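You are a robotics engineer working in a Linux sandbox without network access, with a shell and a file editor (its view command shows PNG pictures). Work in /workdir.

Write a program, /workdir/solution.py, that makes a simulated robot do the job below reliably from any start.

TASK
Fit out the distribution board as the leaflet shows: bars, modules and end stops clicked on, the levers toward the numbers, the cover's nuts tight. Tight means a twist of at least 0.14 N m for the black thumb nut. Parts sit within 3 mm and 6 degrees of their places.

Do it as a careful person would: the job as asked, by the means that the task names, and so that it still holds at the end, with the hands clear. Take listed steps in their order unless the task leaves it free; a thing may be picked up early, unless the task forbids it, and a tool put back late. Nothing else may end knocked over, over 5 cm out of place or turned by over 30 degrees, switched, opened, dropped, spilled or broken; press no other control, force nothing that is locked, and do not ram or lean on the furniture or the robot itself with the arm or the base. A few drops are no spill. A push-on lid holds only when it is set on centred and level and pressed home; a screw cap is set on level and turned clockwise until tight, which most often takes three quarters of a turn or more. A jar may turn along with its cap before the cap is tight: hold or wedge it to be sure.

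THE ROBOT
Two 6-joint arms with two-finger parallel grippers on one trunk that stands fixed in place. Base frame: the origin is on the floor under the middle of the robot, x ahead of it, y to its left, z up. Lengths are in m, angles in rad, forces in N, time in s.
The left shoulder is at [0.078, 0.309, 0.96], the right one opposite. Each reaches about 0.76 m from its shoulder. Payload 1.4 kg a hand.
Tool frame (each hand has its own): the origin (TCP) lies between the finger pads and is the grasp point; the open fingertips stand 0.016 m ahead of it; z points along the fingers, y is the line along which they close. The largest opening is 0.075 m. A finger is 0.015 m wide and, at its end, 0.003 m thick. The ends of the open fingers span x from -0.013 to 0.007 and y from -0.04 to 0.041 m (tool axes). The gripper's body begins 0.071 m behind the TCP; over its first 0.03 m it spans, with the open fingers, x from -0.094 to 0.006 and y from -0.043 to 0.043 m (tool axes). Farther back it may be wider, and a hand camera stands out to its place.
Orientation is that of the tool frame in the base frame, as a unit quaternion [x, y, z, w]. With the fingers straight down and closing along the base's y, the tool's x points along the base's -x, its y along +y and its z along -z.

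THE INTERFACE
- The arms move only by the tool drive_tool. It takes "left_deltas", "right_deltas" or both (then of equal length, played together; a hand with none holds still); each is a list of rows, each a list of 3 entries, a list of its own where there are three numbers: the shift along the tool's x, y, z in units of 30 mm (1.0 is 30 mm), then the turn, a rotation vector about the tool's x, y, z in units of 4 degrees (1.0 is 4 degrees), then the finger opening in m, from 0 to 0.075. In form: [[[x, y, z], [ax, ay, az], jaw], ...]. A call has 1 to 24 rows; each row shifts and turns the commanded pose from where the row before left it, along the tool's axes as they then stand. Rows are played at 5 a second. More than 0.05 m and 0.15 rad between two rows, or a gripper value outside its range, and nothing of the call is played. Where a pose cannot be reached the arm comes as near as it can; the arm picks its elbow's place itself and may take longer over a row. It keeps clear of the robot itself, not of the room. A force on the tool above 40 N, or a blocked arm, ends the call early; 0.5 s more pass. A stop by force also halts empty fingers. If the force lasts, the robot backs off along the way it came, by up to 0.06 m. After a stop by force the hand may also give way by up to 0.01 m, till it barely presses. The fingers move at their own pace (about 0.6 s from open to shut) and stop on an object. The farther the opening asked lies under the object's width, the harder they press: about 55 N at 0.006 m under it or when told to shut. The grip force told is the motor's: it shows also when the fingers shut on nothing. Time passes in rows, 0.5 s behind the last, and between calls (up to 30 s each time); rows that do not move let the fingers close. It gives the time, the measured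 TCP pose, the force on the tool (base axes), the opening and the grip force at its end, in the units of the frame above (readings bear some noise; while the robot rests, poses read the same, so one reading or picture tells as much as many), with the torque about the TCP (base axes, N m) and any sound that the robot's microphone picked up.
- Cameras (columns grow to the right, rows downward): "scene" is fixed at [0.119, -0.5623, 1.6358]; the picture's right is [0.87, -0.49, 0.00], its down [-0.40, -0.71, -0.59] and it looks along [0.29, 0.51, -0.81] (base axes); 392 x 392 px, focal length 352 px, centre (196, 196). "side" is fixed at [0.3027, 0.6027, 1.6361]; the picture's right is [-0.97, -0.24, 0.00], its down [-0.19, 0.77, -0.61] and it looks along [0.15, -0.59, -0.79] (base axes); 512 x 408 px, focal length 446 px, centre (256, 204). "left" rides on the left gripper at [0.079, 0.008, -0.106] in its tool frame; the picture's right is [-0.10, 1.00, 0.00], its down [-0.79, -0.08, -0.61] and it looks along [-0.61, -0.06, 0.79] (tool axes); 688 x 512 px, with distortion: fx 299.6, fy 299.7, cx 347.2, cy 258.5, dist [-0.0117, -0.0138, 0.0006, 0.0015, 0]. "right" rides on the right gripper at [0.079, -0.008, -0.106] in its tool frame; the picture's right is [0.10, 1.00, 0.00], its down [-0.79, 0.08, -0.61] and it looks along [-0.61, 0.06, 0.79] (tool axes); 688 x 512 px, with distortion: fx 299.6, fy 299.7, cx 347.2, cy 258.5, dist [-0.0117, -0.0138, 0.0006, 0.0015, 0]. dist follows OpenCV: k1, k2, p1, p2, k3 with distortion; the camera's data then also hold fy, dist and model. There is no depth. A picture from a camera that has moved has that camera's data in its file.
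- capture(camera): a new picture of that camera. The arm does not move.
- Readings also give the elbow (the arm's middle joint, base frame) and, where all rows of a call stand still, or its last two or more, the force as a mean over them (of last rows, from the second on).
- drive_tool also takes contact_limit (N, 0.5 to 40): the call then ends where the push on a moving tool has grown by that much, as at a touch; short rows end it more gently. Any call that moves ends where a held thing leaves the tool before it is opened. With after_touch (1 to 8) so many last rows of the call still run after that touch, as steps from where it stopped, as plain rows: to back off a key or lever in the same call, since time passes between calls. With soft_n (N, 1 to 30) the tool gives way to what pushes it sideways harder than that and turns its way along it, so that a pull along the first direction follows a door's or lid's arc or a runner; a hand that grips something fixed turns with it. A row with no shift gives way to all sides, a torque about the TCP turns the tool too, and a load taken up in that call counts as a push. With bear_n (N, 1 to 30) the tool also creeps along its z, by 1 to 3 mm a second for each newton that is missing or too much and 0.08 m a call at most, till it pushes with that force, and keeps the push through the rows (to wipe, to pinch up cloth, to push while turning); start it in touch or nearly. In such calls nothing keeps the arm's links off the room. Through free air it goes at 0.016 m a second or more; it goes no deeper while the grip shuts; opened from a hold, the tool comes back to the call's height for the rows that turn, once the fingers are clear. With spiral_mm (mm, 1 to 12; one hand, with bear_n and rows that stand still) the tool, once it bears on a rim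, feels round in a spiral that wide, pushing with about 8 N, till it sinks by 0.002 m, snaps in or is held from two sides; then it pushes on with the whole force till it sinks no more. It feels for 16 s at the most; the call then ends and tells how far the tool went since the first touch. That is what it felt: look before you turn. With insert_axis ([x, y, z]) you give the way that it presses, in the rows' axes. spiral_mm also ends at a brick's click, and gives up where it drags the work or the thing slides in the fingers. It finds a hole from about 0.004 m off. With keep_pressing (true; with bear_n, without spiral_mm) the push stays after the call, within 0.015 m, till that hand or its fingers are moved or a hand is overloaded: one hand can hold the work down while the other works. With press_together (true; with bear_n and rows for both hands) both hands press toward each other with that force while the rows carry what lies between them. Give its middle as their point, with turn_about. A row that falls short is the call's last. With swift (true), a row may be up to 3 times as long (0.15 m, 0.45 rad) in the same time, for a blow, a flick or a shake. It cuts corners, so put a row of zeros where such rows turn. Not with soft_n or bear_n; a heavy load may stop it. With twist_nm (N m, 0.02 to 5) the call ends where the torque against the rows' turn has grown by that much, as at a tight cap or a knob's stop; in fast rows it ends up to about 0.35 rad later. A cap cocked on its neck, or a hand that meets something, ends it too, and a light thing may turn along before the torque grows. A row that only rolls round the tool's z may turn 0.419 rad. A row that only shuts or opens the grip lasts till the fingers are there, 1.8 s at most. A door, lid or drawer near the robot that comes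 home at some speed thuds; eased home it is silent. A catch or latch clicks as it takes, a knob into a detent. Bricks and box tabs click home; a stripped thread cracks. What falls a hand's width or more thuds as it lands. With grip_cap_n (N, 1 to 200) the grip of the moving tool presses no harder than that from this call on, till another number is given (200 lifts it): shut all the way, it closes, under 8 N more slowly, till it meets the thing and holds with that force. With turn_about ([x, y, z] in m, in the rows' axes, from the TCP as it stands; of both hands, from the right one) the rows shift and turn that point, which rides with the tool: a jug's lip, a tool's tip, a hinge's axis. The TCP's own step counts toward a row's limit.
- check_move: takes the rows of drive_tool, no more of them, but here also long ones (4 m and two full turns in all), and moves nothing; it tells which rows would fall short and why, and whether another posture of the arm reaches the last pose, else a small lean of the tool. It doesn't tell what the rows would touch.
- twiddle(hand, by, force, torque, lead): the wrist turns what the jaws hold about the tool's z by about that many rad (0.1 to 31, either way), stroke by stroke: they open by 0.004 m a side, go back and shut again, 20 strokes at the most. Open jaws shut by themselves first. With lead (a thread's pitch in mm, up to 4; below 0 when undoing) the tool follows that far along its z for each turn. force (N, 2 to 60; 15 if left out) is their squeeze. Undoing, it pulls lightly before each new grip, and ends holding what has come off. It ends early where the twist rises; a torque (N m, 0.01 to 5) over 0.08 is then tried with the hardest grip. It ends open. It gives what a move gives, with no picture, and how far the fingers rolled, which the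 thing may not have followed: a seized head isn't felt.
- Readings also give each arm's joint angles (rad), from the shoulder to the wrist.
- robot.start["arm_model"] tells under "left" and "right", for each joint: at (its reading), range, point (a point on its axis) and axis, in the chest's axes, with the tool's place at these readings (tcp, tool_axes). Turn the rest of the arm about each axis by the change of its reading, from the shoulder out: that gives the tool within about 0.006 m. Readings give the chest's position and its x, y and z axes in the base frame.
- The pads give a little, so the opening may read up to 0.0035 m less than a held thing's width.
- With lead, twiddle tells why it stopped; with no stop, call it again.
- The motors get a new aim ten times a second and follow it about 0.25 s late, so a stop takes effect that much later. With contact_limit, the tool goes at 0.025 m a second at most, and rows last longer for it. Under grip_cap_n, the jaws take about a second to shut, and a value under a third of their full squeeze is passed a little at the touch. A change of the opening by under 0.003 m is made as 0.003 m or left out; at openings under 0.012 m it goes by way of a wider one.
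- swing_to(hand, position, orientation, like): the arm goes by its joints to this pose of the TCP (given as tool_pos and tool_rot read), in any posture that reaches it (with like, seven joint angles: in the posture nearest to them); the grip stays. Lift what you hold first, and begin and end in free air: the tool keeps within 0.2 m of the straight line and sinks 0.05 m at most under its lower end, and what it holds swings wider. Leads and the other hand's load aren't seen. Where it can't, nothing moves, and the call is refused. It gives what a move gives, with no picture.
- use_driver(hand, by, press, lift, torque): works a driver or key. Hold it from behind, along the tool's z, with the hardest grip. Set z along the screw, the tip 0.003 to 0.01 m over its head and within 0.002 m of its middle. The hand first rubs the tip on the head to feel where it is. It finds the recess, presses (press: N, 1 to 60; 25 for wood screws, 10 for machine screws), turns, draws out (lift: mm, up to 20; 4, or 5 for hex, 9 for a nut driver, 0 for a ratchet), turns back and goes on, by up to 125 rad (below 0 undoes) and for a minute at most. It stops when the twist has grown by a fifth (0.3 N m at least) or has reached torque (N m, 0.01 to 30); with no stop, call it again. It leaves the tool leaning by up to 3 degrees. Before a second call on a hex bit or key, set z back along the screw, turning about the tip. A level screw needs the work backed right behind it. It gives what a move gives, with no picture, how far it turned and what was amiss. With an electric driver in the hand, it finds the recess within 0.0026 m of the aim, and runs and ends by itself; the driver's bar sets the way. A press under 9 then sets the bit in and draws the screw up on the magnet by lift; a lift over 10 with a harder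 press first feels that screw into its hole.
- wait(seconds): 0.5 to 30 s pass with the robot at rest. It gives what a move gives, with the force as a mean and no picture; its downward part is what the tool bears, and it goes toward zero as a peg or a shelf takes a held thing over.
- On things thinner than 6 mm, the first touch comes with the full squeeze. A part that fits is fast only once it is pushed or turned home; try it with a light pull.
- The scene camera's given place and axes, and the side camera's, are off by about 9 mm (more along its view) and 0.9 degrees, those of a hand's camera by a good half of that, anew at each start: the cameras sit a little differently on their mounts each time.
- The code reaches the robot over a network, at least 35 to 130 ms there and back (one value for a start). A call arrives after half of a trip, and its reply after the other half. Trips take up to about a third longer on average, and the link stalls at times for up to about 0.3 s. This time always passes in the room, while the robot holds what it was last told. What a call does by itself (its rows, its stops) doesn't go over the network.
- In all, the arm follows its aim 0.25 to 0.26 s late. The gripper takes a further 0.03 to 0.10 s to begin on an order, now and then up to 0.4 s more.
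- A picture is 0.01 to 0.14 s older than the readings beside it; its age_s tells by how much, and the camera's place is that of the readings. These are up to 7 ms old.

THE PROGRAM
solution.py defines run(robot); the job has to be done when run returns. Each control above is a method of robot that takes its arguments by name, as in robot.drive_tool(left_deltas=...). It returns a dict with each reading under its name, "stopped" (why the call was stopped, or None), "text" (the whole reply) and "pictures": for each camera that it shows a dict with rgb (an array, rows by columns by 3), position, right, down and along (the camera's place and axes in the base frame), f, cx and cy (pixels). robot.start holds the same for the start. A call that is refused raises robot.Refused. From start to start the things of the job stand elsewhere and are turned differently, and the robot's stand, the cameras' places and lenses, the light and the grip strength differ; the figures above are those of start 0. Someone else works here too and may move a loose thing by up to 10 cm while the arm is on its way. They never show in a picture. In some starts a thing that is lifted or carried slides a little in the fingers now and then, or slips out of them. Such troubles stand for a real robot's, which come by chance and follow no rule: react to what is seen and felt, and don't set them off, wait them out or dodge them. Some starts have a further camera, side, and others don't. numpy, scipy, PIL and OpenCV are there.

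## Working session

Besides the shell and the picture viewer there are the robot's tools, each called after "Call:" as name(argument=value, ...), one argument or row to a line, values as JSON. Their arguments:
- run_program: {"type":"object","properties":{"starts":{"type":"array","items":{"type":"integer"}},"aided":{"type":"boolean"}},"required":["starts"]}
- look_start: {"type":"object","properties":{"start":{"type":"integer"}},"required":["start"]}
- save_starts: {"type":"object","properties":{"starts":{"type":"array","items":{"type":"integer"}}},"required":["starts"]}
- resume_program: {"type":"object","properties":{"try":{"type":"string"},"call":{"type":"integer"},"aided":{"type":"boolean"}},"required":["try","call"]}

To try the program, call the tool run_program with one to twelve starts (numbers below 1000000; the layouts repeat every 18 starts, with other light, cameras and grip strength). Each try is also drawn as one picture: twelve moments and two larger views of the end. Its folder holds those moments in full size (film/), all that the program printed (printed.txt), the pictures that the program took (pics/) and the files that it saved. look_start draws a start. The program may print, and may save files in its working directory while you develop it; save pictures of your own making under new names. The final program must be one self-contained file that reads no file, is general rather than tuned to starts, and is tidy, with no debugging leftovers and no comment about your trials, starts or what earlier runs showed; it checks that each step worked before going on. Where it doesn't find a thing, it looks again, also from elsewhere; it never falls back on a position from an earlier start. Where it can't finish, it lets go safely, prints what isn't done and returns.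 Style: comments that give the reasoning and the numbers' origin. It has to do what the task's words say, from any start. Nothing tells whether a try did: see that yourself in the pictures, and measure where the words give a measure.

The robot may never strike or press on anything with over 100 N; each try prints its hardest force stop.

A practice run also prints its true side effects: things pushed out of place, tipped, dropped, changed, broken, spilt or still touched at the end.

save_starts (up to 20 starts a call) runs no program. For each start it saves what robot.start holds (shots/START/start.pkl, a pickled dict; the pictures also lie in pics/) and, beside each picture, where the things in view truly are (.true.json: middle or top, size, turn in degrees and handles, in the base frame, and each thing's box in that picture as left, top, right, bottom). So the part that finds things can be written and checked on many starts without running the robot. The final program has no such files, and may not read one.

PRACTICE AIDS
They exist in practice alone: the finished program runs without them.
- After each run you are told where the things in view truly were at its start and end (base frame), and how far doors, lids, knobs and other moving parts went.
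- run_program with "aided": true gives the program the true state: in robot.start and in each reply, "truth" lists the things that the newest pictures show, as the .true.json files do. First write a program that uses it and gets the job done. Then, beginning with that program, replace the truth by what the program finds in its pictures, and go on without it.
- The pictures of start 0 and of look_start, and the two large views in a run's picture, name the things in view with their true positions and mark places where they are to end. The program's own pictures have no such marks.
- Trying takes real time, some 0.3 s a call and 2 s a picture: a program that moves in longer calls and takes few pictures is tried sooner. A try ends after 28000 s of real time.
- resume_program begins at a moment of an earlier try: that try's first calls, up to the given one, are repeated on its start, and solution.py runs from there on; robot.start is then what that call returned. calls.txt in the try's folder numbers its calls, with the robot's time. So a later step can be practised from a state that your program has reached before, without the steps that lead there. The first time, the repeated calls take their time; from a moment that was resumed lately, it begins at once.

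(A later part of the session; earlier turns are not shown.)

```bash
cd /workdir; cat src/i_scene.py src/m_seats.py src/j_routes.py
```

```text
# ---------------------------------------------------------------------------
# What is known of the scene, and how pictures improve it
# ---------------------------------------------------------------------------
def calibrate_camera(arm, shots):
    """Where the camera truly sits on the hand, from the outlines of the fingers at some openings."""
    along, pivot = arm.mount[:3, 2], arm.mount[:3, 3]
    doubt = spread(4.5, 0.4)
    doubt[:3, :3] += np.outer(along, along) * (6 * MM) ** 2
    backdrop, T = pose((0, 0, 0.6), DOWN), arm.mount
    for _ in range(2):
        T, covariance, scores = pose(T[:3, 3], arm.mount[:3, :3]), doubt, []
        for picture, jaw in shots:
            found = fit(View(picture, T), fingers_at(FINGERS, np.eye(4), jaw), [Body(PALMS[arm.side], np.eye(4))],
                        backdrop, pivot, covariance + spread(0.1, 0.01))
            T, covariance = inv(found.move) @ T, found.covariance
            scores.append(found.score)
    if np.median(scores) < 0.5:
        raise Trouble("the %s camera does not show its fingers clearly" % arm.name)
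    arm.mount = T


def pose_doubt(thing, shift, turn):
    """The covariance of a loose thing's pose, from so many mm and degrees in the ways in which it is free."""
    return spread((shift, shift, 0.01), (0.01, 0.01, turn)) if thing.flat else spread(shift, 1.5 * turn)


def merit(thing, edges, colours):
    """How well a thing suits a picture, 2 at the most. Off the bare table white suits anywhere, so there the colours
    count only as far as the edges bear them out."""
    return edges + (colours if thing.flat else min(colours, edges + 0.2))


def swivelled(grip, degrees):
    """A grip in which the thing has turned about the pads."""
    return twisted(grip, np.concatenate([np.zeros(3), degrees * DEG * Y]), PAD)


class Scene:
    def __init__(self, robot):
        self.calibration = Calibration()
        left, right = self.arms = [Arm(robot, name, self.calibration) for name in ("left", "right")]
        left.other, right.other = right, left
        self.base = Thing(BASE_KIND, self.calibration.board())
        self.fixtures = []  # the busbar's stand, the leaflet and the robot's own platform
        self.table_low, self.table_high = np.array([-0.3, -0.6]), np.array([0.38, 0.6])  # in the board's frame
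        self.things = []

    def view(self, arm, picture=None):
        """A new picture of a hand's camera."""
        view = View(picture or arm.picture(), None)
        view.arm, view.q, view.jaw = arm, arm.q, arm.width
        view.other_q, view.other_jaw = arm.other.q, arm.other.width
        self.place_camera(view)
        return view

    def place_camera(self, view):
        arm = view.arm
        tool, other = self.calibration.tool(arm.side, view.q), self.calibration.tool(-arm.side, view.other_q)
        view.T = tool @ arm.mount
        arm.carry()
        view.hand = (fingers_at(FINGER_MASKS, tool, view.jaw) + fingers_at(FINGER_MASKS, other, view.other_jaw)
                     + [Body(PALMS[arm.side], tool), Body(PALMS[-arm.side], other)])

    def board_parts(self):
        return [self.base] + [thing for thing in self.things if thing.fitted]

    def anchor(self, view):
        """Learn the arm's errors from the base and the parts fitted to it."""
        calibration, pivot = self.calibration, self.base.T[:3, 3]
        calibration.move_to(view.arm.side, view.q)
        self.place_camera(view)
        H = -calibration.sensitivity(view.arm.side, view.q, pivot)
        prior = H @ calibration.P @ H.T + spread(0.1, 0.02)
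        found = fit(view, self.board_parts(), [t for t in self.things if not t.fitted], TABLE, pivot, prior, True)
        if found.score > 0.45 and found.count > 60:
            calibration.learn(H, prior, found.twist, found.covariance)
            self.place_camera(view)
        return found

    def sight_base(self, view, guesses, doubt):
        """The best fit of the base from some guesses of its pose, as a sighting for the calibration; or None."""
        fits = [(fit(view, [Body(BASE, T)], [], TABLE, T[:3, 3], spread(20, 5), True, search=doubt), T) for T in guesses]
        fits = [(found.score, found, T) for found, T in fits if found.count > 120 and found.score > 0.52]
        if fits:
            _, found, T = max(fits, key=lambda entry: entry[0])
            return view.arm.side, view.q, view.arm.mount @ inv(view.T) @ found.move @ T, found.covariance
        return None

    def calibrate(self, views):
        """Find the base in the survey's views, and from that the errors of both arms."""
        sightings = {}
        for view in views:
            self.place_camera(view)
            if any(seen.arm is view.arm for seen in sightings):
                # The slots in the rail repeat every 18 mm, so a fit can catch one slot off.
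                guesses = [self.base.T @ pose((0, dy * MM, 0)) for dy in (0, 18, -18)]
            else:
                table = TableMap([view], TABLE, (0.3, -0.45), (0.75, 0.45))
                guesses = [T for _, T in table.candidates(BASE_KIND, BASE_KIND.rests[0], 4, angles=np.arange(-24, 25, 3) * DEG)]
            sighting = self.sight_base(view, guesses, spread((8, 8, 10), 1.5))
            if sighting:
                sightings[view] = sighting
                self.calibration.refit(sightings.values())
                self.base.T = self.calibration.board()
        if len({view.arm for view in sightings}) < 2:
            raise Trouble("the base is not seen by both hands")
        for view in views:
            self.place_camera(view)
        again = [self.sight_base(view, [self.base.T], spread(3, 0.5)) for view in views]
        self.calibration.refit([sighting for sighting in again if sighting])
        self.base.T = self.calibration.board()
        self.calibration.fix_board()

    def others(self, thing):
        return [other for other in [self.base] + self.fixtures + self.things if other is not thing]

    def best_views(self, views, thing, count):
        """The views that show a thing largest and least hidden."""
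        others, ranked = self.others(thing), []
        points = apply(thing.T, thing.shape.points[::max(1, len(thing.shape.points) // 25)])
        for view in views:
            rays = points - view.T[:3, 3]
            reach = np.linalg.norm(rays, axis=1)
            rays /= reach[:, None]
            shown = view.inside(view.project(points), 6) & (rays @ view.T[:3, 2] > 0.4)
            if shown.mean() > 0.5:
                shown &= cast(others + view.hand, view.T[:3, 3], rays, TABLE)[0] > reach - 3 * MM
                ranked.append((shown.mean() ** 2 / reach.mean(), view))
        return [view for worth, view in sorted(ranked, key=lambda entry: -entry[0])[:count] if worth > 0.4]

    def try_pose(self, views, kind, T, flat=True):
        """Refine a guess in the best views. Gives the thing and its merit."""
        thing = Thing(kind, T)
        thing.flat = flat
        views, others = self.best_views(views, thing, 3), self.others(None)
        doubt, scores = pose_doubt(thing, 4, min(8.0, 0.35 / kind.shape.radius)), [(0.0, 1e-3)]
        for view in views + views[:1] * (not flat):
            pivot = thing.middle()
            prior = doubt + spread(1.2, 0.3)
            found = fit(view, [thing], others, TABLE, pivot, prior)
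            colours, shown = colour_match(view, Body(kind.shape, found.move @ thing.T), others)
            scores.append((merit(thing, found.score, colours), shown + 0.05))
            if found.score > 0.4:
                gain = doubt @ np.linalg.inv(prior)
                thing.T = twisted(thing.T, gain @ found.twist, pivot)
                doubt = doubt - gain @ (prior - found.covariance) @ gain.T + pose_doubt(thing, 0.5, 0.5)
        scores, weights = np.transpose(scores)
        return thing, float(scores @ weights / weights.sum())

    def try_propped(self, views, thing):
        """A thing that lies on the base or the stand is higher than on the table, and may lean: try some ways."""
        long_axis = thing.T[:3, np.argmax(thing.shape.high - thing.shape.low)]
        tried = []
        for lean in (0, 25, -25):
            T = twisted(thing.T, np.concatenate([3 * MM * Z, long_axis * lean * DEG]), thing.middle())
            while clearance([Body(thing.shape, T)], [self.base] + self.fixtures[:1]) < -2 * MM:
                T = shifted(T, 2 * MM * Z)
            tried.append(self.try_pose(views, thing.kind, T, False))
        return max(tried, key=lambda entry: entry[1])

    def missing(self, kind):
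        return kind.count - sum(thing.kind is kind for thing in self.things)

    def search(self, views, kinds, tumbled, rests=slice(None), in_base=False, enough=1.2):
        """Add the missing things of some kinds. Kinds that look alike compete for each place."""
        if not any(self.missing(kind) for kind in kinds):
            return
        taken, tried = self.things + self.fixtures[1:] + [self.base] * (not in_base), []
        table = TableMap(views, self.base.T, self.table_low, self.table_high, taken)
        for kind in kinds:
            for k, rest in enumerate(kind.rests + kind.tumbles if tumbled else kind.rests[rests]) if self.missing(kind) else ():
                guesses = table.candidates(kind, rest, self.missing(kind) + 2, taken)
                for T in (T for score, T in guesses if score > 0.55 * guesses[0][0]):
                    thing, score = self.try_pose(views, kind, T)
                    if in_base and clearance([thing], [self.base] + self.fixtures[:1]) < -1 * MM:
                        thing, score = self.try_propped(views, thing)
                    tried.append((thing, score - 0.05 * (k >= len(kind.rests))))
        for thing, score in sorted(tried, key=lambda entry: -entry[1]):
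            if score > enough and self.missing(thing.kind) and all(overlap(thing, other) < 0.3 for other in self.things):
                self.things.append(thing)
                thing.score = score
                self.reconsider(self.best_views(views, thing, 6), thing, 0.03)

    def agreement(self, views, body, others):
        """How well edges and colours agree with a body that is already in place, 2 at the most."""
        scores = [fit(view, [body], others, TABLE, body.middle(), spread(1.0, 0.5)).score + colour_match(view, body, others)[0]
                  for view in views]
        return sum(scores) / max(len(scores), 1)

    def reconsider(self, views, thing, margin):
        """Change a thing for a look-alike that suits the views better by a margin. Gives whether it changed."""
        others = self.others(thing)
        best, change = self.agreement(views, thing, others) + margin, None
        if DEBUG and len(views) == 1 and look_alikes(thing): print('   * alike %s %.2f' % (thing.kind.name, best - margin), *['%s %.2f' % (kind.name[:3], self.agreement(views, Body(kind.shape, T), others)) for kind, T in look_alikes(thing)])
        for kind, T in look_alikes(thing):
            if kind is thing.kind or self.missing(kind) or any(t.kind is kind and not t.fitted for t in self.things):
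                score = self.agreement(views, Body(kind.shape, T), others)
                if score > best:
                    best, change = score, (kind, T)
        if change:
            if DEBUG: print('   reconsidered', thing.kind.name, change[0].name, best)
            kind, thing.T = change
            if kind is not thing.kind and not self.missing(kind):
                twin = next(t for t in self.things if t.kind is kind and not t.fitted)
                twin.kind, twin.shape = thing.kind, thing.shape
            thing.kind, thing.shape = kind, kind.shape
        return bool(change)

    def find_fixtures(self, views):
        """The table's edges, the leaflet behind the board, and the stand in front of it."""
        table = TableMap(views, self.base.T, self.table_low, self.table_high)
        wood = table.layer(0, WOOD) > 210
        xs, ys = table.places[:, 0, 0], table.places[0, :, 1]
        rows, columns = xs[wood.mean(1) > 0.2], ys[wood.mean(0) > 0.15]
        self.table_low, self.table_high = np.array([rows[0], columns[0]]), np.array([rows[-1], columns[-1]])
        # The leaflet is 0.4 m wide and leans back by 20 degrees from a line 0.3 m behind the board's middle.
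        bare = np.convolve(wood[(xs > 0.31) & (xs < 0.34)].mean(0), np.ones(int(0.4 / table.CELL)), "same")
        y = ys[np.where(np.abs(ys) < 0.1, bare, np.inf).argmin()] / MM
        leaflet = Shape([Solid([(x, y + dy, z) for x, z in ((297, 0), (405, 310), (480, 0)) for dy in (-220, 220)], "unknown")], 8)
        stand = Body(REST, self.base.T @ pose((-0.135, 0, 0)))
        for view in self.best_views(views, stand, 2):
            found = fit(view, [stand], [self.base], TABLE, stand.middle(), spread((3, 3, 0.3), (0.1, 0.1, 2)))
            if found.score > 0.4:
                stand.T = found.move @ stand.T
        self.fixtures = [stand, Body(leaflet, self.base.T), Body(PLATFORM, np.eye(4))]

    def find_things(self, views, tumbled):
        """Make sure of the loose things that are known, and look for the others. `tumbled`: they may have fallen."""
        for thing in [thing for thing in self.things if not thing.fitted]:
            self.things.remove(thing)
            again, score = self.try_pose(views, thing.kind, thing.T, thing.flat)
            if score > 1.3:
                self.things.append(again)
                again.score = score
        breakers = [KINDS[band + " breaker"] for band in ("yellow", "blue", "red", "green")]
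        self.search(views, [KINDS["cover"]], tumbled)
        self.search(views, breakers, False, slice(1))
        self.search(views, [KINDS["busbar"]], tumbled, in_base=True, enough=1.0)
        for names, more in ((("blue bar", "green bar"), []), (("main switch", "leakage breaker", "blank module"), breakers),
                            (("end stop", "cable entry", "thumb nut"), [])):
            self.search(views, [KINDS[name] for name in names] + more * tumbled, tumbled)
        self.search(views, list(KINDS.values()), tumbled, in_base=tumbled, enough=1.0)

    def locate(self, view, thing, shift=3.0, turn=4.0):
        """Measure a loose thing anew; it may be so many mm and degrees from where it is believed. Gives its score."""
        calibration, pivot, others = self.calibration, thing.middle(), self.others(thing)
        H = -calibration.sensitivity(view.arm.side, view.q, pivot)
        doubt = pose_doubt(thing, shift, turn)
        prior = H @ calibration.P @ H.T + doubt + spread(0.1, 0.05)
        found = fit(view, [thing], others, TABLE, pivot, prior)
        colours, shown = colour_match(view, Body(thing.shape, found.move @ thing.T), others)
        if found.score > 0.4 and found.score + colours > 0.9:
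            calibration.learn(H, prior, found.twist, found.covariance)
            thing.T = twisted(thing.T, doubt @ np.linalg.solve(prior, found.twist), pivot)
            if view.arm.other.held is thing:
                view.arm.other.grip = view.arm.other.first_grip = inv(view.arm.other.tool()) @ thing.T
            self.place_camera(view)
        if DEBUG: print('   locate', thing.kind.name, 'edges %.2f/%d colours %.2f shown %.2f' % (found.score, found.count, colours, shown), found.twist[:3] / MM, found.twist[3:] / DEG)
        return merit(thing, found.score, colours)

    def locate_offered(self, view):
        """Measure the thing in the other hand, which may have swivelled unseen by that hand's own camera."""
        giver, options = view.arm.other, []
        thing, others = giver.held, self.others(giver.held)
        for angle in range(-30, 31, 10):
            T = giver.tool() @ swivelled(giver.grip, angle)
            found = fit(view, [Body(thing.shape, T)], others, TABLE, apply(T, thing.shape.middle), spread(4, 4))
            options.append((found.score + colour_match(view, Body(thing.shape, found.move @ T), others)[0] - 0.003 * abs(angle), found.move @ T))
        score, T = max(options, key=lambda entry: entry[0])
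        if DEBUG: print('   * offered', *['%.2f' % entry[0] for entry in options])
        if score < 1.1:
            raise Trouble("the %s hand does not see the %s" % (view.arm.name, thing.kind.name))
        giver.grip = giver.first_grip = inv(giver.tool()) @ T
        giver.grip_doubt = 1.5
        giver.carry()

    def fit_held(self, view, grip, doubt):
        """The best grip within about `doubt` mm or degrees of a given one, and its score. The flat jaws leave a thing
        little freedom but to slide and swivel."""
        thing, tool = view.arm.held, view.T @ inv(view.arm.mount)
        body, axes = Body(thing.shape, tool @ grip), np.kron(np.eye(2), tool[:3, :3])
        pivot = body.middle()
        prior = axes @ spread((doubt, 0.4, doubt), np.array([0.4, 1.4, 0.4]) * doubt) @ axes.T
        found = fit(view, [body], self.others(thing), TABLE, pivot, moved_covariance(prior, apply(tool, PAD), pivot))
        # Only its apparent size tells its distance, and bevelled edges make that 0.3 mm unsure. So a change of
        # distance is believed as far as the thing is seen to have slid across the picture too.
        ray, twist = pivot - view.T[:3, 3], found.twist.copy()
        along = (twist[:3] @ unit(ray)) * unit(ray)
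        unsure, slid = 0.3 * MM * norm(ray) / thing.shape.radius, norm(twist[:3] - along) + 0.3 * MM
        twist[:3] -= along * unsure ** 2 / (unsure ** 2 + slid ** 2)
        return found.score, inv(tool) @ twisted(body.T, twist, pivot)

    def locate_held(self, view):
        """Measure how the thing sits in the hand. One picture leaves some of that open, so the grip as it was first
        known is kept in mind until another suits the picture clearly better: then the thing has slid."""
        arm = view.arm
        colours, shown = colour_match(view, arm.held, self.others(arm.held))
        shown /= max(colour_match(view, arm.held, [])[1], 1e-3)
        if shown < 0.55:
            return
        score, grip = self.fit_held(view, arm.first_grip, arm.grip_doubt)
        tries = [self.fit_held(view, swivelled(arm.grip, angle), 5.0) for angle in ((0,) if score > 0.4 else (0, -20, 20))]
        # Seen end on, a swivelled thing looks much the same, so the larger the swivel, the more proof it needs.
        other_score, other = max(((found - 0.5 * norm(twist_between(arm.grip, T)[3:]), T) for found, T in tries), key=lambda entry: entry[0])
        if DEBUG: print('   held', arm.held.kind.name, 'edges %.2f/0 colours %.2f shown %.2f' % (score, colours, shown), grip_change(arm.first_grip, grip), 'wide %.2f' % other_score, grip_change(arm.first_grip, other))
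        if other_score > max(score + 0.1, 0.42) and shown > 0.93:  # the edge of what hides it would pass for its own
            if DEBUG: print('   * slid', grip_change(arm.first_grip, other), '%.2f %.2f' % (score, other_score))
            arm.grip = arm.first_grip = other
            arm.grip_doubt = 1.5
        elif score > 0.4:
            arm.grip = grip
        arm.carry()


# The leaflet's steps in their order: what goes where (mm, in the board's frame).
SEATS = ([("blue bar", (61, 62, 14)), ("green bar", (61, -62, 14)), ("cable entry", (-78, 60, FLOOR)), ("cable entry", (-78, -60, FLOOR)),
          ("main switch", (0, 90, FOOT)), ("leakage breaker", (0, 54, FOOT))]
         + [(band + " breaker", (0, 27 - 18 * k, FOOT)) for k, band in enumerate(BANDS[2:])]
         + [("blank module", (0, -99, FOOT)), ("end stop", (0, 113, FOOT)), ("end stop", (0, -113, FOOT)),
            ("busbar", (-36.5, -27, FOOT + 46 - 7.4)), ("cover", (0, 0, POST_TOP - 40)),
            ("thumb nut", (0, STUD_Y, POST_TOP + 3 + THREAD)), ("thumb nut", (0, -STUD_Y, POST_TOP + 3 + THREAD))])


def seat_of(scene, place):
    return scene.base.T @ pose(np.array(place) * MM)


# ---------------------------------------------------------------------------
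# Getting from one pose to another without touching anything
# ---------------------------------------------------------------------------
def height_of(bodies):
    """How far the lowest corner of some bodies is above the table."""
    return min((body.shape.corners @ body.T[2, :3]).min() + body.T[2, 3] for body in bodies) - TABLE_Z


def gap(bodies, obstacles, enough=0.03):
    return min(height_of(bodies), clearance(bodies, obstacles, enough))


def raised(arm, T, rise):
    """The pose so much higher. Where the arm is too short or too cramped for that, the hand leans as it rises."""
    pads, height = apply(T, PAD), height_of(arm.bodies(T)) + rise
    axis = unit(cross(pads - shoulder(arm.side), Z))
    for lean in (0, 3, -3, 6, -6, 10, -10, 15, -15, 22, -22):
        leant = twisted(T, np.concatenate([rise * Z, axis * lean * DEG]), pads)
        leant = shifted(leant, max(0.0, height - height_of(arm.bodies(leant))) * Z)
        if arm.calibration.motors(arm.side, leant)[1] > 0.06:
            return leant
    raise Trouble("the %s arm cannot rise there" % arm.name)


def above(arm, T, obstacles, clear=0.014):
    """The nearest pose over T in which hand and load are clear of everything."""
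    rises = np.arange(0.02, 0.13, 0.01)
    return raised(arm, T, next((rise for rise in rises if gap(arm.bodies(shifted(T, rise * Z), arm.jaw), obstacles) > clear), 0.13))


def swing(arm, a, b):
    """Joint angles on the way from a to b, a row apart, beginning and ending gently."""
    stack = forward(arm.side, a + np.outer(np.linspace(0, 1, 9), b - a))
    steps = np.array([twist_between(p, q) for p, q in zip(stack, stack[1:])])
    rows = 8 * max(np.linalg.norm(steps[:, :3], axis=1).max() / ROW_SHIFT, np.linalg.norm(steps[:, 3:], axis=1).max() / ROW_TURN)
    pace = np.concatenate([[0.5], np.ones(max(0, math.ceil(rows - 0.9))), [0.5]])
    return list(a + np.outer(np.cumsum(pace) / pace.sum(), b - a))


def route(arm, goal, obstacles, margin=0.012):
    """Joint angles for a way to the pose: up, across and down. It crosses higher than the tallest part (76 mm), so
    that a thing which somebody has moved is not hit either."""
    start, jaw = arm.tool(), max(arm.width, arm.jaw)
    least = min(gap(arm.bodies(T, jaw), obstacles, margin) for T in (start, goal)) - 2 * MM

    def free(path, growth):
        """The gap may be as small as at the two ends, but has to grow with the distance from them."""
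        for T in (arm.calibration.tool(arm.side, q) for a, b in zip(path, path[1:]) for q in ((a + b) / 2, b)):
            away = min(norm(T[:3, 3] - end[:3, 3]) for end in (start, goal))
            if gap(arm.bodies(T, jaw), obstacles, margin) < min(margin, least + growth * away):
                return False
        return True

    path = swing(arm, arm.q, arm.motors(goal))
    if len(path) <= 2 and free([arm.q] + path, 0):
        return path
    rng = np.random.default_rng(0)
    # If need be, the hand first backs off along its fingers, swings by a detour, or passes closer to things.
    for growth, detour, back, height in itertools.product((0.2, 0), (0, 0.15, 0.15, 0.3, 0.3, 0.45), (0, 0.04), (0.09, 0.12, 0.16, 0.21)):
        with contextlib.suppress(Trouble):
            ends = start @ pose(-back * Z), goal
            over = [raised(arm, T, height - low) if (low := height_of(arm.bodies(T))) < height else T for T in ends]
            up = [arm.q] + arm.line(ends[0], 0.02) * (back > 0) + arm.line(over[0], 0.02, ends[0]) * (over[0] is not ends[0])
            down = [arm.motors(over[1])] + arm.line(goal, 0.02, over[1]) * (over[1] is not goal)
            a, b = up[-1], down[0]
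            via = np.clip((a + b) / 2 + detour * rng.normal(size=6) * (1, 1, 1, 1, 0.5, 0), LOWEST + 0.3, HIGHEST - 0.3)
            across = swing(arm, a, via) + swing(arm, via, b) if detour else swing(arm, a, b)
            if free([a] + across, growth) and free(up, 0) and free(down, 0):
                return up[1:] + across + down[1:]
    raise Trouble("no free way for the %s arm" % arm.name)
```

```bash
cd /workdir; cat src/h_things.py src/k_grasps.py src/g_arm.py
```

```text
# ---------------------------------------------------------------------------
# Kinds of things, and finding them on the table
# ---------------------------------------------------------------------------
HALF_TURN = pose(R=rz(math.pi))
UPRIGHT, ON_TOP = [np.eye(3)], [rx(math.pi)]
ON_FLANK, ON_FACE = [rx(90 * DEG), rx(-90 * DEG)], [ry(90 * DEG), ry(-90 * DEG)]


class Kind:
    """A shape, how many there are, the ways in which it usually lies, those in which it may lie after a fall, and the
    turns that leave it the same."""

    def __init__(self, name, count, shape, rests, tumbles=(), same=()):
        self.name, self.count, self.shape = name, count, shape
        self.same = [np.eye(4)] + list(same)
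        self.rests, self.tumbles = [self.resting(R) for R in rests], [self.resting(R) for R in tumbles]

    def resting(self, R):
        """Its pose when it lies in this way on the plane z = 0, with its middle over the origin."""
        middle = R @ self.shape.middle
        return pose((-middle[0], -middle[1], -(self.shape.corners @ R[2]).min()), R)


BASE_KIND = Kind("base", 1, BASE, UPRIGHT)
KINDS = {kind.name: kind for kind in (
    [Kind("cover", 1, COVER, UPRIGHT, [], [HALF_TURN])]
    + [Kind(band + " breaker", BANDS[2:].count(band), make_module(18, band), UPRIGHT + ON_FLANK, ON_FACE)
       for band in ("yellow", "blue", "red", "green")]
    + [Kind(band + " bar", 1, make_bar(band), UPRIGHT + ON_FACE[:1], ON_TOP, [HALF_TURN]) for band in ("blue", "green")]
    + [Kind("main switch", 1, make_module(36, "red"), UPRIGHT + ON_FLANK, ON_FACE),
       Kind("leakage breaker", 1, make_module(36, "black"), UPRIGHT + ON_FLANK, ON_FACE),
       Kind("blank module", 1, make_module(18, None), UPRIGHT + ON_FLANK[:1], ON_FACE[:1] + ON_TOP, [HALF_TURN]),
       Kind("busbar", 1, BUSBAR, UPRIGHT + ON_FACE[:1], [], [HALF_TURN]),
       Kind("end stop", 2, STOP, UPRIGHT + ON_FLANK[:1], ON_FACE[:1] + ON_TOP, [HALF_TURN]),
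       Kind("cable entry", 2, ENTRY, UPRIGHT + ON_FACE[:1], ON_FLANK[:1], [HALF_TURN]),
       Kind("thumb nut", 2, NUT, UPRIGHT, ON_TOP)])}


class Thing(Body):
    def __init__(self, kind, T):
        super().__init__(kind.shape, T)
        self.kind = kind
        self.fitted = False
        self.flat = True  # it lies on the bare table, which tells its height and tilt


def is_bar(thing):
    return thing.kind.name.endswith(" bar")


def look_alikes(thing):
    """Other kinds and poses that would fill nearly the same outline."""
    shape = thing.shape
    if shape is BUSBAR:  # its pins repeat every 18 mm
        return [(thing.kind, thing.T @ pose((0, y * MM, 0))) for y in (-18, 18)]
    if shape.high[2] > 0.072:  # a module with a lever: the other way round, or with another colour
        return [(kind, thing.T @ turn) for kind in KINDS.values() for turn in (np.eye(4), HALF_TURN)
                if np.allclose(kind.shape.high, shape.high) and (kind is not thing.kind or turn is HALF_TURN)]
    return []


def footprint(body):
    return cv2.convexHull(apply(body.T, body.shape.corners)[:, :2].astype(np.float32))[:, 0]


def overlap(a, b):
    """The share of the smaller footprint that lies in the other."""
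    a, b = footprint(a) / MM, footprint(b) / MM
    return cv2.intersectConvexConvex(a, b)[0] / min(cv2.contourArea(a), cv2.contourArea(b))


class TableMap:
    """The colours that some views show at each place and height over the table, on a grid in the frame T.

    What the hands and the known bodies hide or explain is left out. Beside the table all counts as bare.
    """

    CELL, BORDER = 2 * MM, 30

    def __init__(self, views, T, low, high, known=()):
        self.views, self.T, self.low, self.layers = views, T, np.array(low) - self.BORDER * self.CELL, {}
        high = np.array(high) + self.BORDER * self.CELL
        self.places = np.moveaxis(np.mgrid[self.low[0]:high[0]:self.CELL, self.low[1]:high[1]:self.CELL], 0, -1)
        self.beside = np.pad(np.zeros(np.array(self.places.shape[:2]) - 2 * self.BORDER, bool), self.BORDER, constant_values=True)
        self.free = [self.uncovered(view, known) for view in views]

    def uncovered(self, view, known):
        coarse = np.mgrid[2:view.size[1]:6, 2:view.size[0]:6][::-1]
        eye, rays = view.T[:3, 3], view.rays(coarse.reshape(2, -1).T)
        owner = cast(view.hand + list(known), eye, rays, shifted(TABLE, -9 * Z))[3]
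        # The floor would pass for a dark thing, so beyond the table's edge only plain white counts.
        cell = (apply(inv(self.T), eye + rays * cast([], eye, rays, TABLE)[0][:, None])[:, :2] - self.low) / self.CELL
        on_table = ((cell > self.BORDER) & (cell < np.array(self.beside.shape) - self.BORDER)).all(1)
        free = (owner < 0) & (on_table | (colour_chances(view)[WHITE, coarse[1], coarse[0]].ravel() > 235))
        free = cv2.erode(free.reshape(coarse.shape[1:]).astype(np.uint8), np.ones((2, 2), np.uint8))
        return cv2.resize(free, tuple(view.size.tolist()), interpolation=cv2.INTER_NEAREST)

    def layer(self, level, family):
        """The mean chance (0 to 255) of a family at a height of so many cells. Wood counts if any view shows it."""
        if (level, family) not in self.layers:
            shape = self.places.shape[:2]
            # Every fourth cell is projected and the rest filled in between.
            P = apply(self.T, np.insert(self.places[::4, ::4] + 1.5 * self.CELL, 2, level * self.CELL, axis=2))
            total, weights = np.zeros(shape, np.float32), np.full(shape, 1e-3, np.float32)
            for view, free in zip(self.views, self.free):
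                ray = P - view.T[:3, 3]
                reach = np.linalg.norm(ray, axis=2)
                # Near and steep views are sharper and less often blocked.
                weight = (ray[..., 2] / reach) ** 2 * (0.3 / reach) * (ray @ view.T[:3, 2] > 0.5 * reach)
                fine = cv2.resize(np.dstack([view.project(P), weight]).astype(np.float32), None, fx=4, fy=4)[:shape[0], :shape[1]]
                uv = np.ascontiguousarray(fine[..., :2])
                weight = fine[..., 2] * cv2.remap(free, uv, None, cv2.INTER_NEAREST)
                seen = cv2.remap(colour_chances(view)[family], uv, None, cv2.INTER_LINEAR)
                total = np.maximum(total, seen * (weight > 0.05)) if family == WOOD else total + seen * weight
                weights += weight
            total = np.where(self.beside | (weights < 0.05), 200, total) if family == WOOD else total / weights
            self.layers[level, family] = total.astype(np.uint8)
        return self.layers[level, family]

    def candidates(self, kind, rest, count, taken=(), angles=None):
        """The likeliest poses of a thing that lies in a given way: its top's colours, with wood all round."""
        body = Body(kind.shape, rest)
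        corners = apply(rest, kind.shape.corners)
        half = corners.max(0)[:2]
        step = max(1.5 * MM, math.sqrt(4 * half[0] * half[1] / 400))
        xs, ys = (np.arange(-(h // step + 0.5), h // step + 1) * step for h in half + 5 * MM)
        xy = np.stack(np.meshgrid(xs, ys), -1).reshape(-1, 2)
        eye = 20 * Z
        rays = np.column_stack([xy, np.zeros(len(xy))]) - eye
        rays /= np.linalg.norm(rays, axis=1, keepdims=True)
        dist, paint, _, owner = cast([body], eye, rays, np.eye(4))
        level = np.round((eye[2] + dist * rays[:, 2]) / self.CELL).astype(int)
        family = FAMILY[paint]
        gap = kind.shape.depth(apply(inv(rest), np.column_stack([xy, np.full(len(xy), corners[:, 2].mean())])))
        use = np.where(owner == 0, True, gap > 2.5 * MM)
        xy, level, family = xy[use], level[use], family[use]
        # Few heights, and at most 40 samples of a family, keep the search quick.
        for value in np.unique(level):
            if (level == value).sum() < 4:
                family[level == value] = -1
        rng = np.random.default_rng(0)
        groups = [rng.permutation(np.nonzero(family == f)[0]) for f in np.unique(family[family >= 0])]
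        weights = np.array([len(group) ** 0.3 for group in groups])
        groups = [group[:40] for group in groups]

        # Only places near enough of its most telling colour, and outside the things found so far, are tried.
        key = max(set(family) - {WOOD, -1}, key=lambda f: (f > BLACK and f != BRASS, (family == f).sum()))
        mine = np.nonzero(family == key)[0]
        near = int(np.linalg.norm(xy[mine], axis=1).min() / self.CELL) + 3
        likely = cv2.blur(self.layer(int(np.median(level[mine])), key), (3, 3)) > 60
        likely = cv2.dilate(likely.astype(np.uint8), np.ones((2 * near + 1,) * 2, np.uint8))
        likely[self.beside] = 0
        for thing in taken:
            outline = footprint(Body(thing.shape, inv(self.T) @ thing.T))
            cv2.fillConvexPoly(likely, ((outline - self.low) / self.CELL).astype(np.int32)[:, ::-1], 0)
        stride = 1 if kind.shape.radius < 0.025 else 2 if kind.shape.radius < 0.1 else 3
        cells = np.argwhere(likely[::stride, ::stride]) * stride
        if angles is None:
            whole = 2 * math.pi / (len(kind.same) if abs(rest[2, 2]) > 0.9 else 1)
            angles = np.arange(0, whole, min(15 * DEG, 6 * MM / norm(half))) if kind.shape is not NUT else np.zeros(1)
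        columns = likely.shape[1]
        flat, scores = cells @ (columns, 1), np.ones((len(angles), len(cells)), np.float32)
        for angle, score in zip(angles, scores):
            shifts = np.round(xy @ rz(angle)[:2, :2].T / self.CELL).astype(int) @ (columns, 1)
            # A product over the families: each of them has to be there.
            for group, weight in zip(groups, weights / weights.sum()):
                total = sum(self.layer(level[i], family[i]).take(flat + shifts[i], mode="clip").astype(np.uint16) for i in group)
                score *= (0.02 + total / (255 * len(group))) ** weight
        found = []
        for _ in range(count if len(cells) else 0):
            here = np.linalg.norm(cells - cells[scores.max(0).argmax()], axis=1) * self.CELL < max(0.02, half.min())
            local, best = scores[:, here], scores.max()
            # A nearly square thing may suit a place at several angles.
            for _ in range(3):
                a, k = np.unravel_index(local.argmax(), local.shape)
                if local[a, k] > max(0.25, 0.88 * best):
                    found.append((local[a, k], self.T @ pose((*self.places[tuple(cells[here][k])], 0), rz(angles[a])) @ rest))
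                local[np.cos(angles - angles[a]) > 0.6] = 0
            scores[:, here] = 0
        return found


# ---------------------------------------------------------------------------
# Ways to hold each kind of thing
# ---------------------------------------------------------------------------
def grips_of(kind, from_below):
    """Pairs of faces to grip: the axis across them, their distance, and where the pads may go, with a cost (mm)."""
    half = kind.shape.high[1] / MM
    if kind.shape.high[2] > 0.065:  # a module: by its nose, by a shoulder, or by its flanks
        offsets = (-3, 0, 3) if half < 10 else (-9, 0, 9)
        return [(X, 45, [((0, y, 58), abs(y) * 0.01) for y in offsets]),
                (Z, 46, [((x, y, 23), 0.3) for x in (-36, 36) for y in offsets[::2]]),
                (Y, 2 * half, [((x, 0, z), 0.2) for x, z in ((0, 55), (-28, 33), (28, 33))])]
    if kind.shape is STOP:
        return [(X, 48, [((0, y, z), y * y * 0.01) for y in (-5, -3, 0, 3, 5) for z in (22, 30)]),
                (Z, 35, [((0, y, 22.5), 0.2 + y * y * 0.01) for y in (-5, -3, 3, 5)]), (Y, 10, [((0, 0, 28), 0.1)])]
    if kind.shape is ENTRY:
        return [(X, 14, [((0, y, 14), abs(y) * 0.02) for y in (-7, 0, 7)]),
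                (Y, 32, [((x, 0, 14), 0.3 + abs(x) * 0.02) for x in (-3, 0, 3)]), (Z, 22, [((x, 0, 11), 0.3) for x in (-3, 3)])]
    if kind.shape is NUT:
        places = [((0, 0, 10), 0.0), ((0, 0, 5) if from_below else (0, 0, 11.5), 0.1)]
        return [(rz(a * DEG) @ X, 22, places) for a in range(0, 180, 15)]
    if kind.shape is BUSBAR:
        return [(X, 6, [((0, y, 18), abs(y) * 0.01) for y in (-40, 0, 40)]),
                (Y, 17.6, [((x, y, z), 0.4 + abs(y) * 0.01) for x in (-5, 5) for y in (-40, 0, 40) for z in (19.5, 21.5)]),
                (Z, 20.4, [((x, y, 10.2), 0.4) for x in (-5, 5) for y in (-40, -35, 0, 35, 40)]),
                (Z, 12.4, [((x, y, 6.2), 0.5) for x in (-5, 5) for y in (-58, -22, -18, 18, 22, 58)])]
    if kind.shape is COVER:
        return [(X, 6.2, [((x, y, z), abs(y) * 0.02 + (z - 53) * 0.05) for x in (-56.3, 56.3) for y in (-15, 0, 15) for z in (53, 56)])]
    return [(X, 12, [((0, y, z), abs(y) * 0.01 + (z - 11) * 0.03) for y in (-24, -12, 0, 12, 24) for z in (11, 14)]),
            (Z, 22, [((x, y, 11), 0.1) for x in (-3, 3) for y in (-30, 0, 30)])]


class Grasps:
    """All grasps of a kind, as poses of the tool in the thing's frame: the hand swivels about the jaws' axis."""

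    known = {}

    def __init__(self, kind, from_below):
        found, thing = [], [Body(kind.shape, np.eye(4))]
        for axis, width, places in grips_of(kind, from_below):
            first = -Z if abs(axis[2]) < 0.5 else -Y
            for angle in np.arange(-170, 181, 10) * DEG:
                along = rot(axis * angle) @ first
                for place, cost in places if along[2] < 0.5 or from_below and along[2] > 0.7 else ():
                    for y in (axis, -axis):
                        T = pose(np.array(place) * MM, frame(y, along)) @ pose(-PAD)
                        if clearance(hand_at(1, T, (width + 5) * MM), thing, 3 * MM) > 1.5 * MM:
                            found.append((T, width * MM, cost))
        self.T, self.width, self.cost = map(np.array, zip(*found))

    @classmethod
    def of(cls, kind, from_below):
        key = tuple(kind.shape.high[:2]) + (kind.shape.high[2] > 0.065, from_below)
        if key not in cls.known:
            cls.known[key] = cls(kind, from_below)
        return cls.known[key]


# ---------------------------------------------------------------------------
# Moving an arm
# ---------------------------------------------------------------------------
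ROW_SHIFT, ROW_TURN, ROWS_PER_CALL = 0.045, 0.135, 24  # a tenth under the limits of a row
WIDE_OPEN = 0.075
STIFFNESS = np.array([80.0, 80, 80, 10, 10, 10])  # N m/rad; fits the force readings against command minus angle


class Trouble(Exception):
    """A step did not go as planned; the caller looks again and retries."""


def camera_pose(picture):
    U, _, V = np.linalg.svd(np.column_stack([picture["right"], picture["down"], picture["along"]]))
    return pose(picture["position"], U @ V)


class Lag:
    """How far the joints stop short of their commands, learnt at each move by a Kalman filter.

    The lag is a bias from the weight (6), friction against the way each joint turns (6), and a wander of the
    commanded point by about a millimetre that fades within some rows (3).
    """

    WANDER = 1.3 * MM
    USUAL = np.array([0, -5, 0, 0, 0, 0, 2.5, 15.5, 9, 9, 7, 5, 0, 0, 0]) * 1e-3
    SPREAD = np.concatenate([np.array([1.5, 5, 5, 4, 2, 2]) * 1e-3, 0.3 * USUAL[6:12], [WANDER] * 3])

    def __init__(self, side):
        self.side = side
        self.x = self.USUAL.copy()
        self.P = np.diag(self.SPREAD ** 2)

    def effects(self, q, way):
        J = jacobian(self.side, q)
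        return np.hstack([np.eye(6), np.diag(way), np.linalg.solve(J.T @ J + 1e-4 * np.eye(6), J.T)[:, :3]])

    def command(self, q, step):
        """The command that ends a step at q. A joint that hardly turns is left in the middle of its friction."""
        return q + self.effects(q, np.clip(step / 2e-3, -1, 1)) @ self.x

    def fade(self, rows, travel):
        keep = 0.9 ** (rows + 1)
        self.x[12:] *= keep
        self.P[12:] *= keep
        self.P[:, 12:] *= keep
        self.P[12:, 12:] += np.eye(3) * (1 - keep ** 2) * self.WANDER ** 2
        self.P[:6, :6] += np.diag(np.array([1, 25, 25, 16, 4, 1]) * 1e-6 * (0.01 + min(travel, 1.0)))

    def learn(self, q, command, step, last_step):
        """Only joints that turned, or that stick beyond their friction, tell anything; a brisk stop tells less."""
        off = command - self.command(q, np.zeros(6))
        use = (step * np.sign(off) > 2.5e-3) | (np.abs(off) > self.x[6:12])
        H = self.effects(q, np.sign(off))[use]
        S = H @ self.P @ H.T + np.diag(2e-3 ** 2 + (0.15 * last_step[use]) ** 2)
        miss = (command - q)[use] - H @ self.x
        if miss @ np.linalg.solve(S, miss) < 60:  # else something was in the way
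            gain = self.P @ H.T @ np.linalg.inv(S)
            self.x = np.clip(self.x + gain @ miss, self.USUAL - 3 * self.SPREAD, self.USUAL + 3 * self.SPREAD)
            self.P -= gain @ H @ self.P


class Arm:
    def __init__(self, robot, name, calibration):
        self.robot, self.name, self.calibration = robot, name, calibration
        self.side = 1 if name == "left" else -1
        self.held, self.grip = None, None  # the thing in the hand, and its pose in the tool frame
        self.first_grip, self.grip_doubt = None, 0.0  # that pose as first known, and within how many mm or degrees
        self.holding, self.closed = 0.0, 0.0  # its width, and the reading when the jaws had shut on it
        self.read(robot.start)
        self.mount = inv(forward(self.side, self.q)) @ camera_pose(robot.start["pictures"][name])
        self.aim = forward(self.side, self.q)  # the commanded pose, which the rows start from
        self.jaw = WIDE_OPEN
        self.command = self.q.copy()
        self.adrift = False  # the commanded pose is only guessed
        self.lag = Lag(self.side)
        self.other = None
        self.clicked = False  # the last sound from a clip was its taking, not its letting go

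    def read(self, reply):
        """The joint angles are told to about 1 mrad and the TCP to 0.1 mm: use both."""
        T = pose(reply[self.name + "_tool_pos"], Rotation.from_quat(reply[self.name + "_tool_rot"]).as_matrix())
        q = np.delete(reply[self.name + "_joint angles"], 2)
        weight = np.array([10.0, 10, 10, 1, 1, 1])
        J = jacobian(self.side, q) * weight[:, None]
        miss = twist_between(forward(self.side, q), T) * weight
        self.q = q + np.linalg.solve(J.T @ J + 0.3 * np.eye(6), J.T @ miss)
        self.width = reply[self.name + "_gripper_width"]
        self.force = np.array(reply[self.name + "_contact_force"])
        self.torque = np.array(reply[self.name + "_ft_torque"])
        self.carry()

    def tool(self):
        return self.calibration.tool(self.side, self.q)

    def carry(self):
        if self.held:
            self.held.T = self.tool() @ self.grip

    def has_lost(self):
        return self.held is not None and self.width < self.closed - 2.5 * MM

    def lose_track(self):
        """A stop, or a routine of the robot's own, has moved the commanded pose to about where the tool is."""
        self.command, self.aim, self.adrift = self.q, forward(self.side, self.q), True

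    def regain_track(self):
        """Rows are relative, but a swing sets the commanded pose outright. If it is refused, a later one will do."""
        T = forward(self.side, self.command)
        with contextlib.suppress(self.robot.Refused):
            self.read(self.robot.swing_to(hand=self.name, position=T[:3, 3].tolist(), like=np.insert(self.q, 2, 0).tolist(),
                                          orientation=Rotation.from_matrix(T[:3, :3]).as_quat().tolist()))
            self.aim, self.adrift = T, False

    def bodies(self, T=None, jaw=None):
        """The hand, the forearm and what is held, with the tool at T."""
        T = self.tool() if T is None else T
        held = [Body(self.held.shape, T @ self.grip)] if self.held else []
        return hand_at(self.side, T, self.width if jaw is None else jaw) + links_at(self.side, T) + held

    def set_jaw(self, opening, **options):
        self.jaw = min(opening, WIDE_OPEN)
        self.lag.fade(1, 0)
        return play({self: [self.command]}, **options)

    def rows(self, commands, jaw):
        rows = []
        for q in commands:
            T = forward(self.side, q)
            step = inv(self.aim) @ T
            rows.append([(step[:3, 3] / 0.03).tolist(), (rotvec(step[:3, :3]) / (4 * DEG)).tolist(), float(jaw)])
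            self.aim, self.command = T, q
        return rows

    def lead(self, path):
        """Commands that make the joints themselves follow a path of angles."""
        return [self.lag.command(q, q - before) for before, q in zip([self.q] + path, path)]

    def follow(self, path, free=True, **options):
        """Go along a path. Only a move that ends in free air tells the lag."""
        before = self.q
        self.lag.fade(len(path) - 1, np.abs(path[-1] - before).max())
        reply = play({self: self.lead(path)}, **options)
        if free and not self.adrift:
            self.lag.learn(self.q, self.command, self.q - before, path[-1] - ([before] + path)[-2])
        return reply

    def push(self, q, force, point):
        """How much farther than q to command each joint so that a point of the tool, held up, pushes with this force."""
        q = q + self.calibration.zeros(self.side)
        return jacobian(self.side, q).T @ np.concatenate([force, cross(forward(self.side, q)[:3, :3] @ point, force)]) / STIFFNESS

    def motors(self, T):
        q, room = self.calibration.motors(self.side, T)
        if room < 0.005:
            raise Trouble("the %s arm cannot reach there" % self.name)
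        return q

    def line(self, T, step, start=None):
        """Joint angles along the straight line from where the tool is to the pose T, a step (m) apart."""
        start = self.tool() if start is None else start
        way = twist_between(start, T)
        count = max(1, math.ceil(max(norm(way[:3]), 0.2 * norm(way[3:])) / step))
        return [self.motors(blend(start, T, (k + 1) / count)) for k in range(count)]

    def nudge(self, T, point, height=0.3):
        """Joint angles a small step nearer to T. The place of one point of the tool counts most, and the sticky
        second and fifth joints are spared where the others can do it with a slight tilt."""
        tool = self.tool()
        J = jacobian(self.side, self.q + self.calibration.zeros(self.side))
        J[:3] -= skew(tool[:3, :3] @ point) @ J[3:]
        want = np.concatenate([apply(T, point) - apply(tool, point), twist_between(tool, T)[3:]])
        weight = np.array([1, 1, height, 0.05, 0.05, 0.05]) ** 2
        step = np.linalg.solve(J.T * weight @ J + np.diag([0, 0.15, 0.02, 0, 0.045, 0]) ** 2, J.T * weight @ want)
        return self.q + step * (1, 1, 0.75, 0.8, 1, 1)  # the third and fourth overshoot when they break loose

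    def settle(self, T, tolerance, point=PAD, tries=5, height=0.3):
        """Nudge until a point of the tool is within the tolerance of its goal; a miss in height counts only in part."""
        miss = np.inf
        for attempt in range(tries + 1):
            tool, before = self.tool(), miss
            miss = max(norm((apply(T, point) - apply(tool, point)) * (1, 1, height)), 0.04 * norm(twist_between(tool, T)[3:]))
            if DEBUG and (attempt == tries and miss > tolerance or DEBUG > 1): print('   settle', attempt, (apply(tool, point) - apply(T, point)) / MM, 'miss %.1f' % (miss / MM), 'room %.2f' % self.calibration.motors(self.side, T)[1], self.force)
            if miss < tolerance or attempt == tries or min(miss, before) > 6 * MM and attempt:  # the last: it is blocked
                return miss
            self.follow(self.line(T, 5 * MM) if miss > 4 * MM else [self.nudge(T, point, height)])

    def within_limits(self, commands):
        """The commands with further ones between them where a step would be too long for a row."""
        result, last, T = [], self.command, self.aim
        for q in commands:
            q = np.clip(q, np.maximum(LOWEST, (-9, -9, FOREARM_BEND + 0.03, -9, -9, -9)) + 0.005, HIGHEST - 0.005)
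            count = 1
            while True:
                between = last + np.outer(np.arange(1, count + 1) / count, q - last)
                stack = [T] + list(forward(self.side, between))
                steps = np.array([twist_between(a, b) for a, b in zip(stack, stack[1:])])
                if np.linalg.norm(steps[:, :3], axis=1).max() < ROW_SHIFT and np.linalg.norm(steps[:, 3:], axis=1).max() < ROW_TURN:
                    break
                count += 1
            result += list(between)
            last, T = q, stack[-1]
        return result

    def picture(self):
        return self.robot.capture(camera=self.name)["pictures"][self.name]


def play(commands, **options):
    """Send lists of joint commands, one for each row, to one arm or both at once; gives the last reply.

    A stop is a trouble unless the options ask for one.
    """
    commands = {arm: arm.within_limits(qs) for arm, qs in commands.items()}
    length, first = max(len(qs) for qs in commands.values()), next(iter(commands))
    calls = -(-length // ROWS_PER_CALL)
    for k in range(calls):
        part = range(k * length // calls, (k + 1) * length // calls)
        rows = {arm.name + "_deltas": arm.rows([qs[min(i, len(qs) - 1)] for i in part], arm.jaw)
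                for arm, qs in commands.items()}
        if DEBUG: q_before = {arm: arm.q for arm in commands}
        try:
            reply = first.robot.drive_tool(**rows, **options)
        except first.robot.Refused as reason:
            for arm in commands:
                arm.lose_track()
            raise Trouble("a move was refused: %s" % reason) from None
        first.read(reply)
        first.other.read(reply)
        if DEBUG: record_move(commands, part, q_before, reply)
        for sound in re.findall("snap|pop", reply.get("heard") or ""):
            first.clicked = sound == "snap"
        short = [arm for arm in commands if any(key.startswith(arm.name) and "out of reach" in key for key in reply)]
        for arm in commands if reply["stopped"] else short:
            arm.lose_track()
        for arm in commands:
            if arm.has_lost():
                raise Trouble("the %s has slipped from the %s hand" % (arm.held.kind.name, arm.name))
        if short:
            raise Trouble("the %s arm fell short" % short[0].name)
        if reply["stopped"] and not options:
            raise Trouble("the %s arm was stopped: %s" % (first.name, reply["stopped"]))
        if reply["stopped"]:
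            break
    return reply
```

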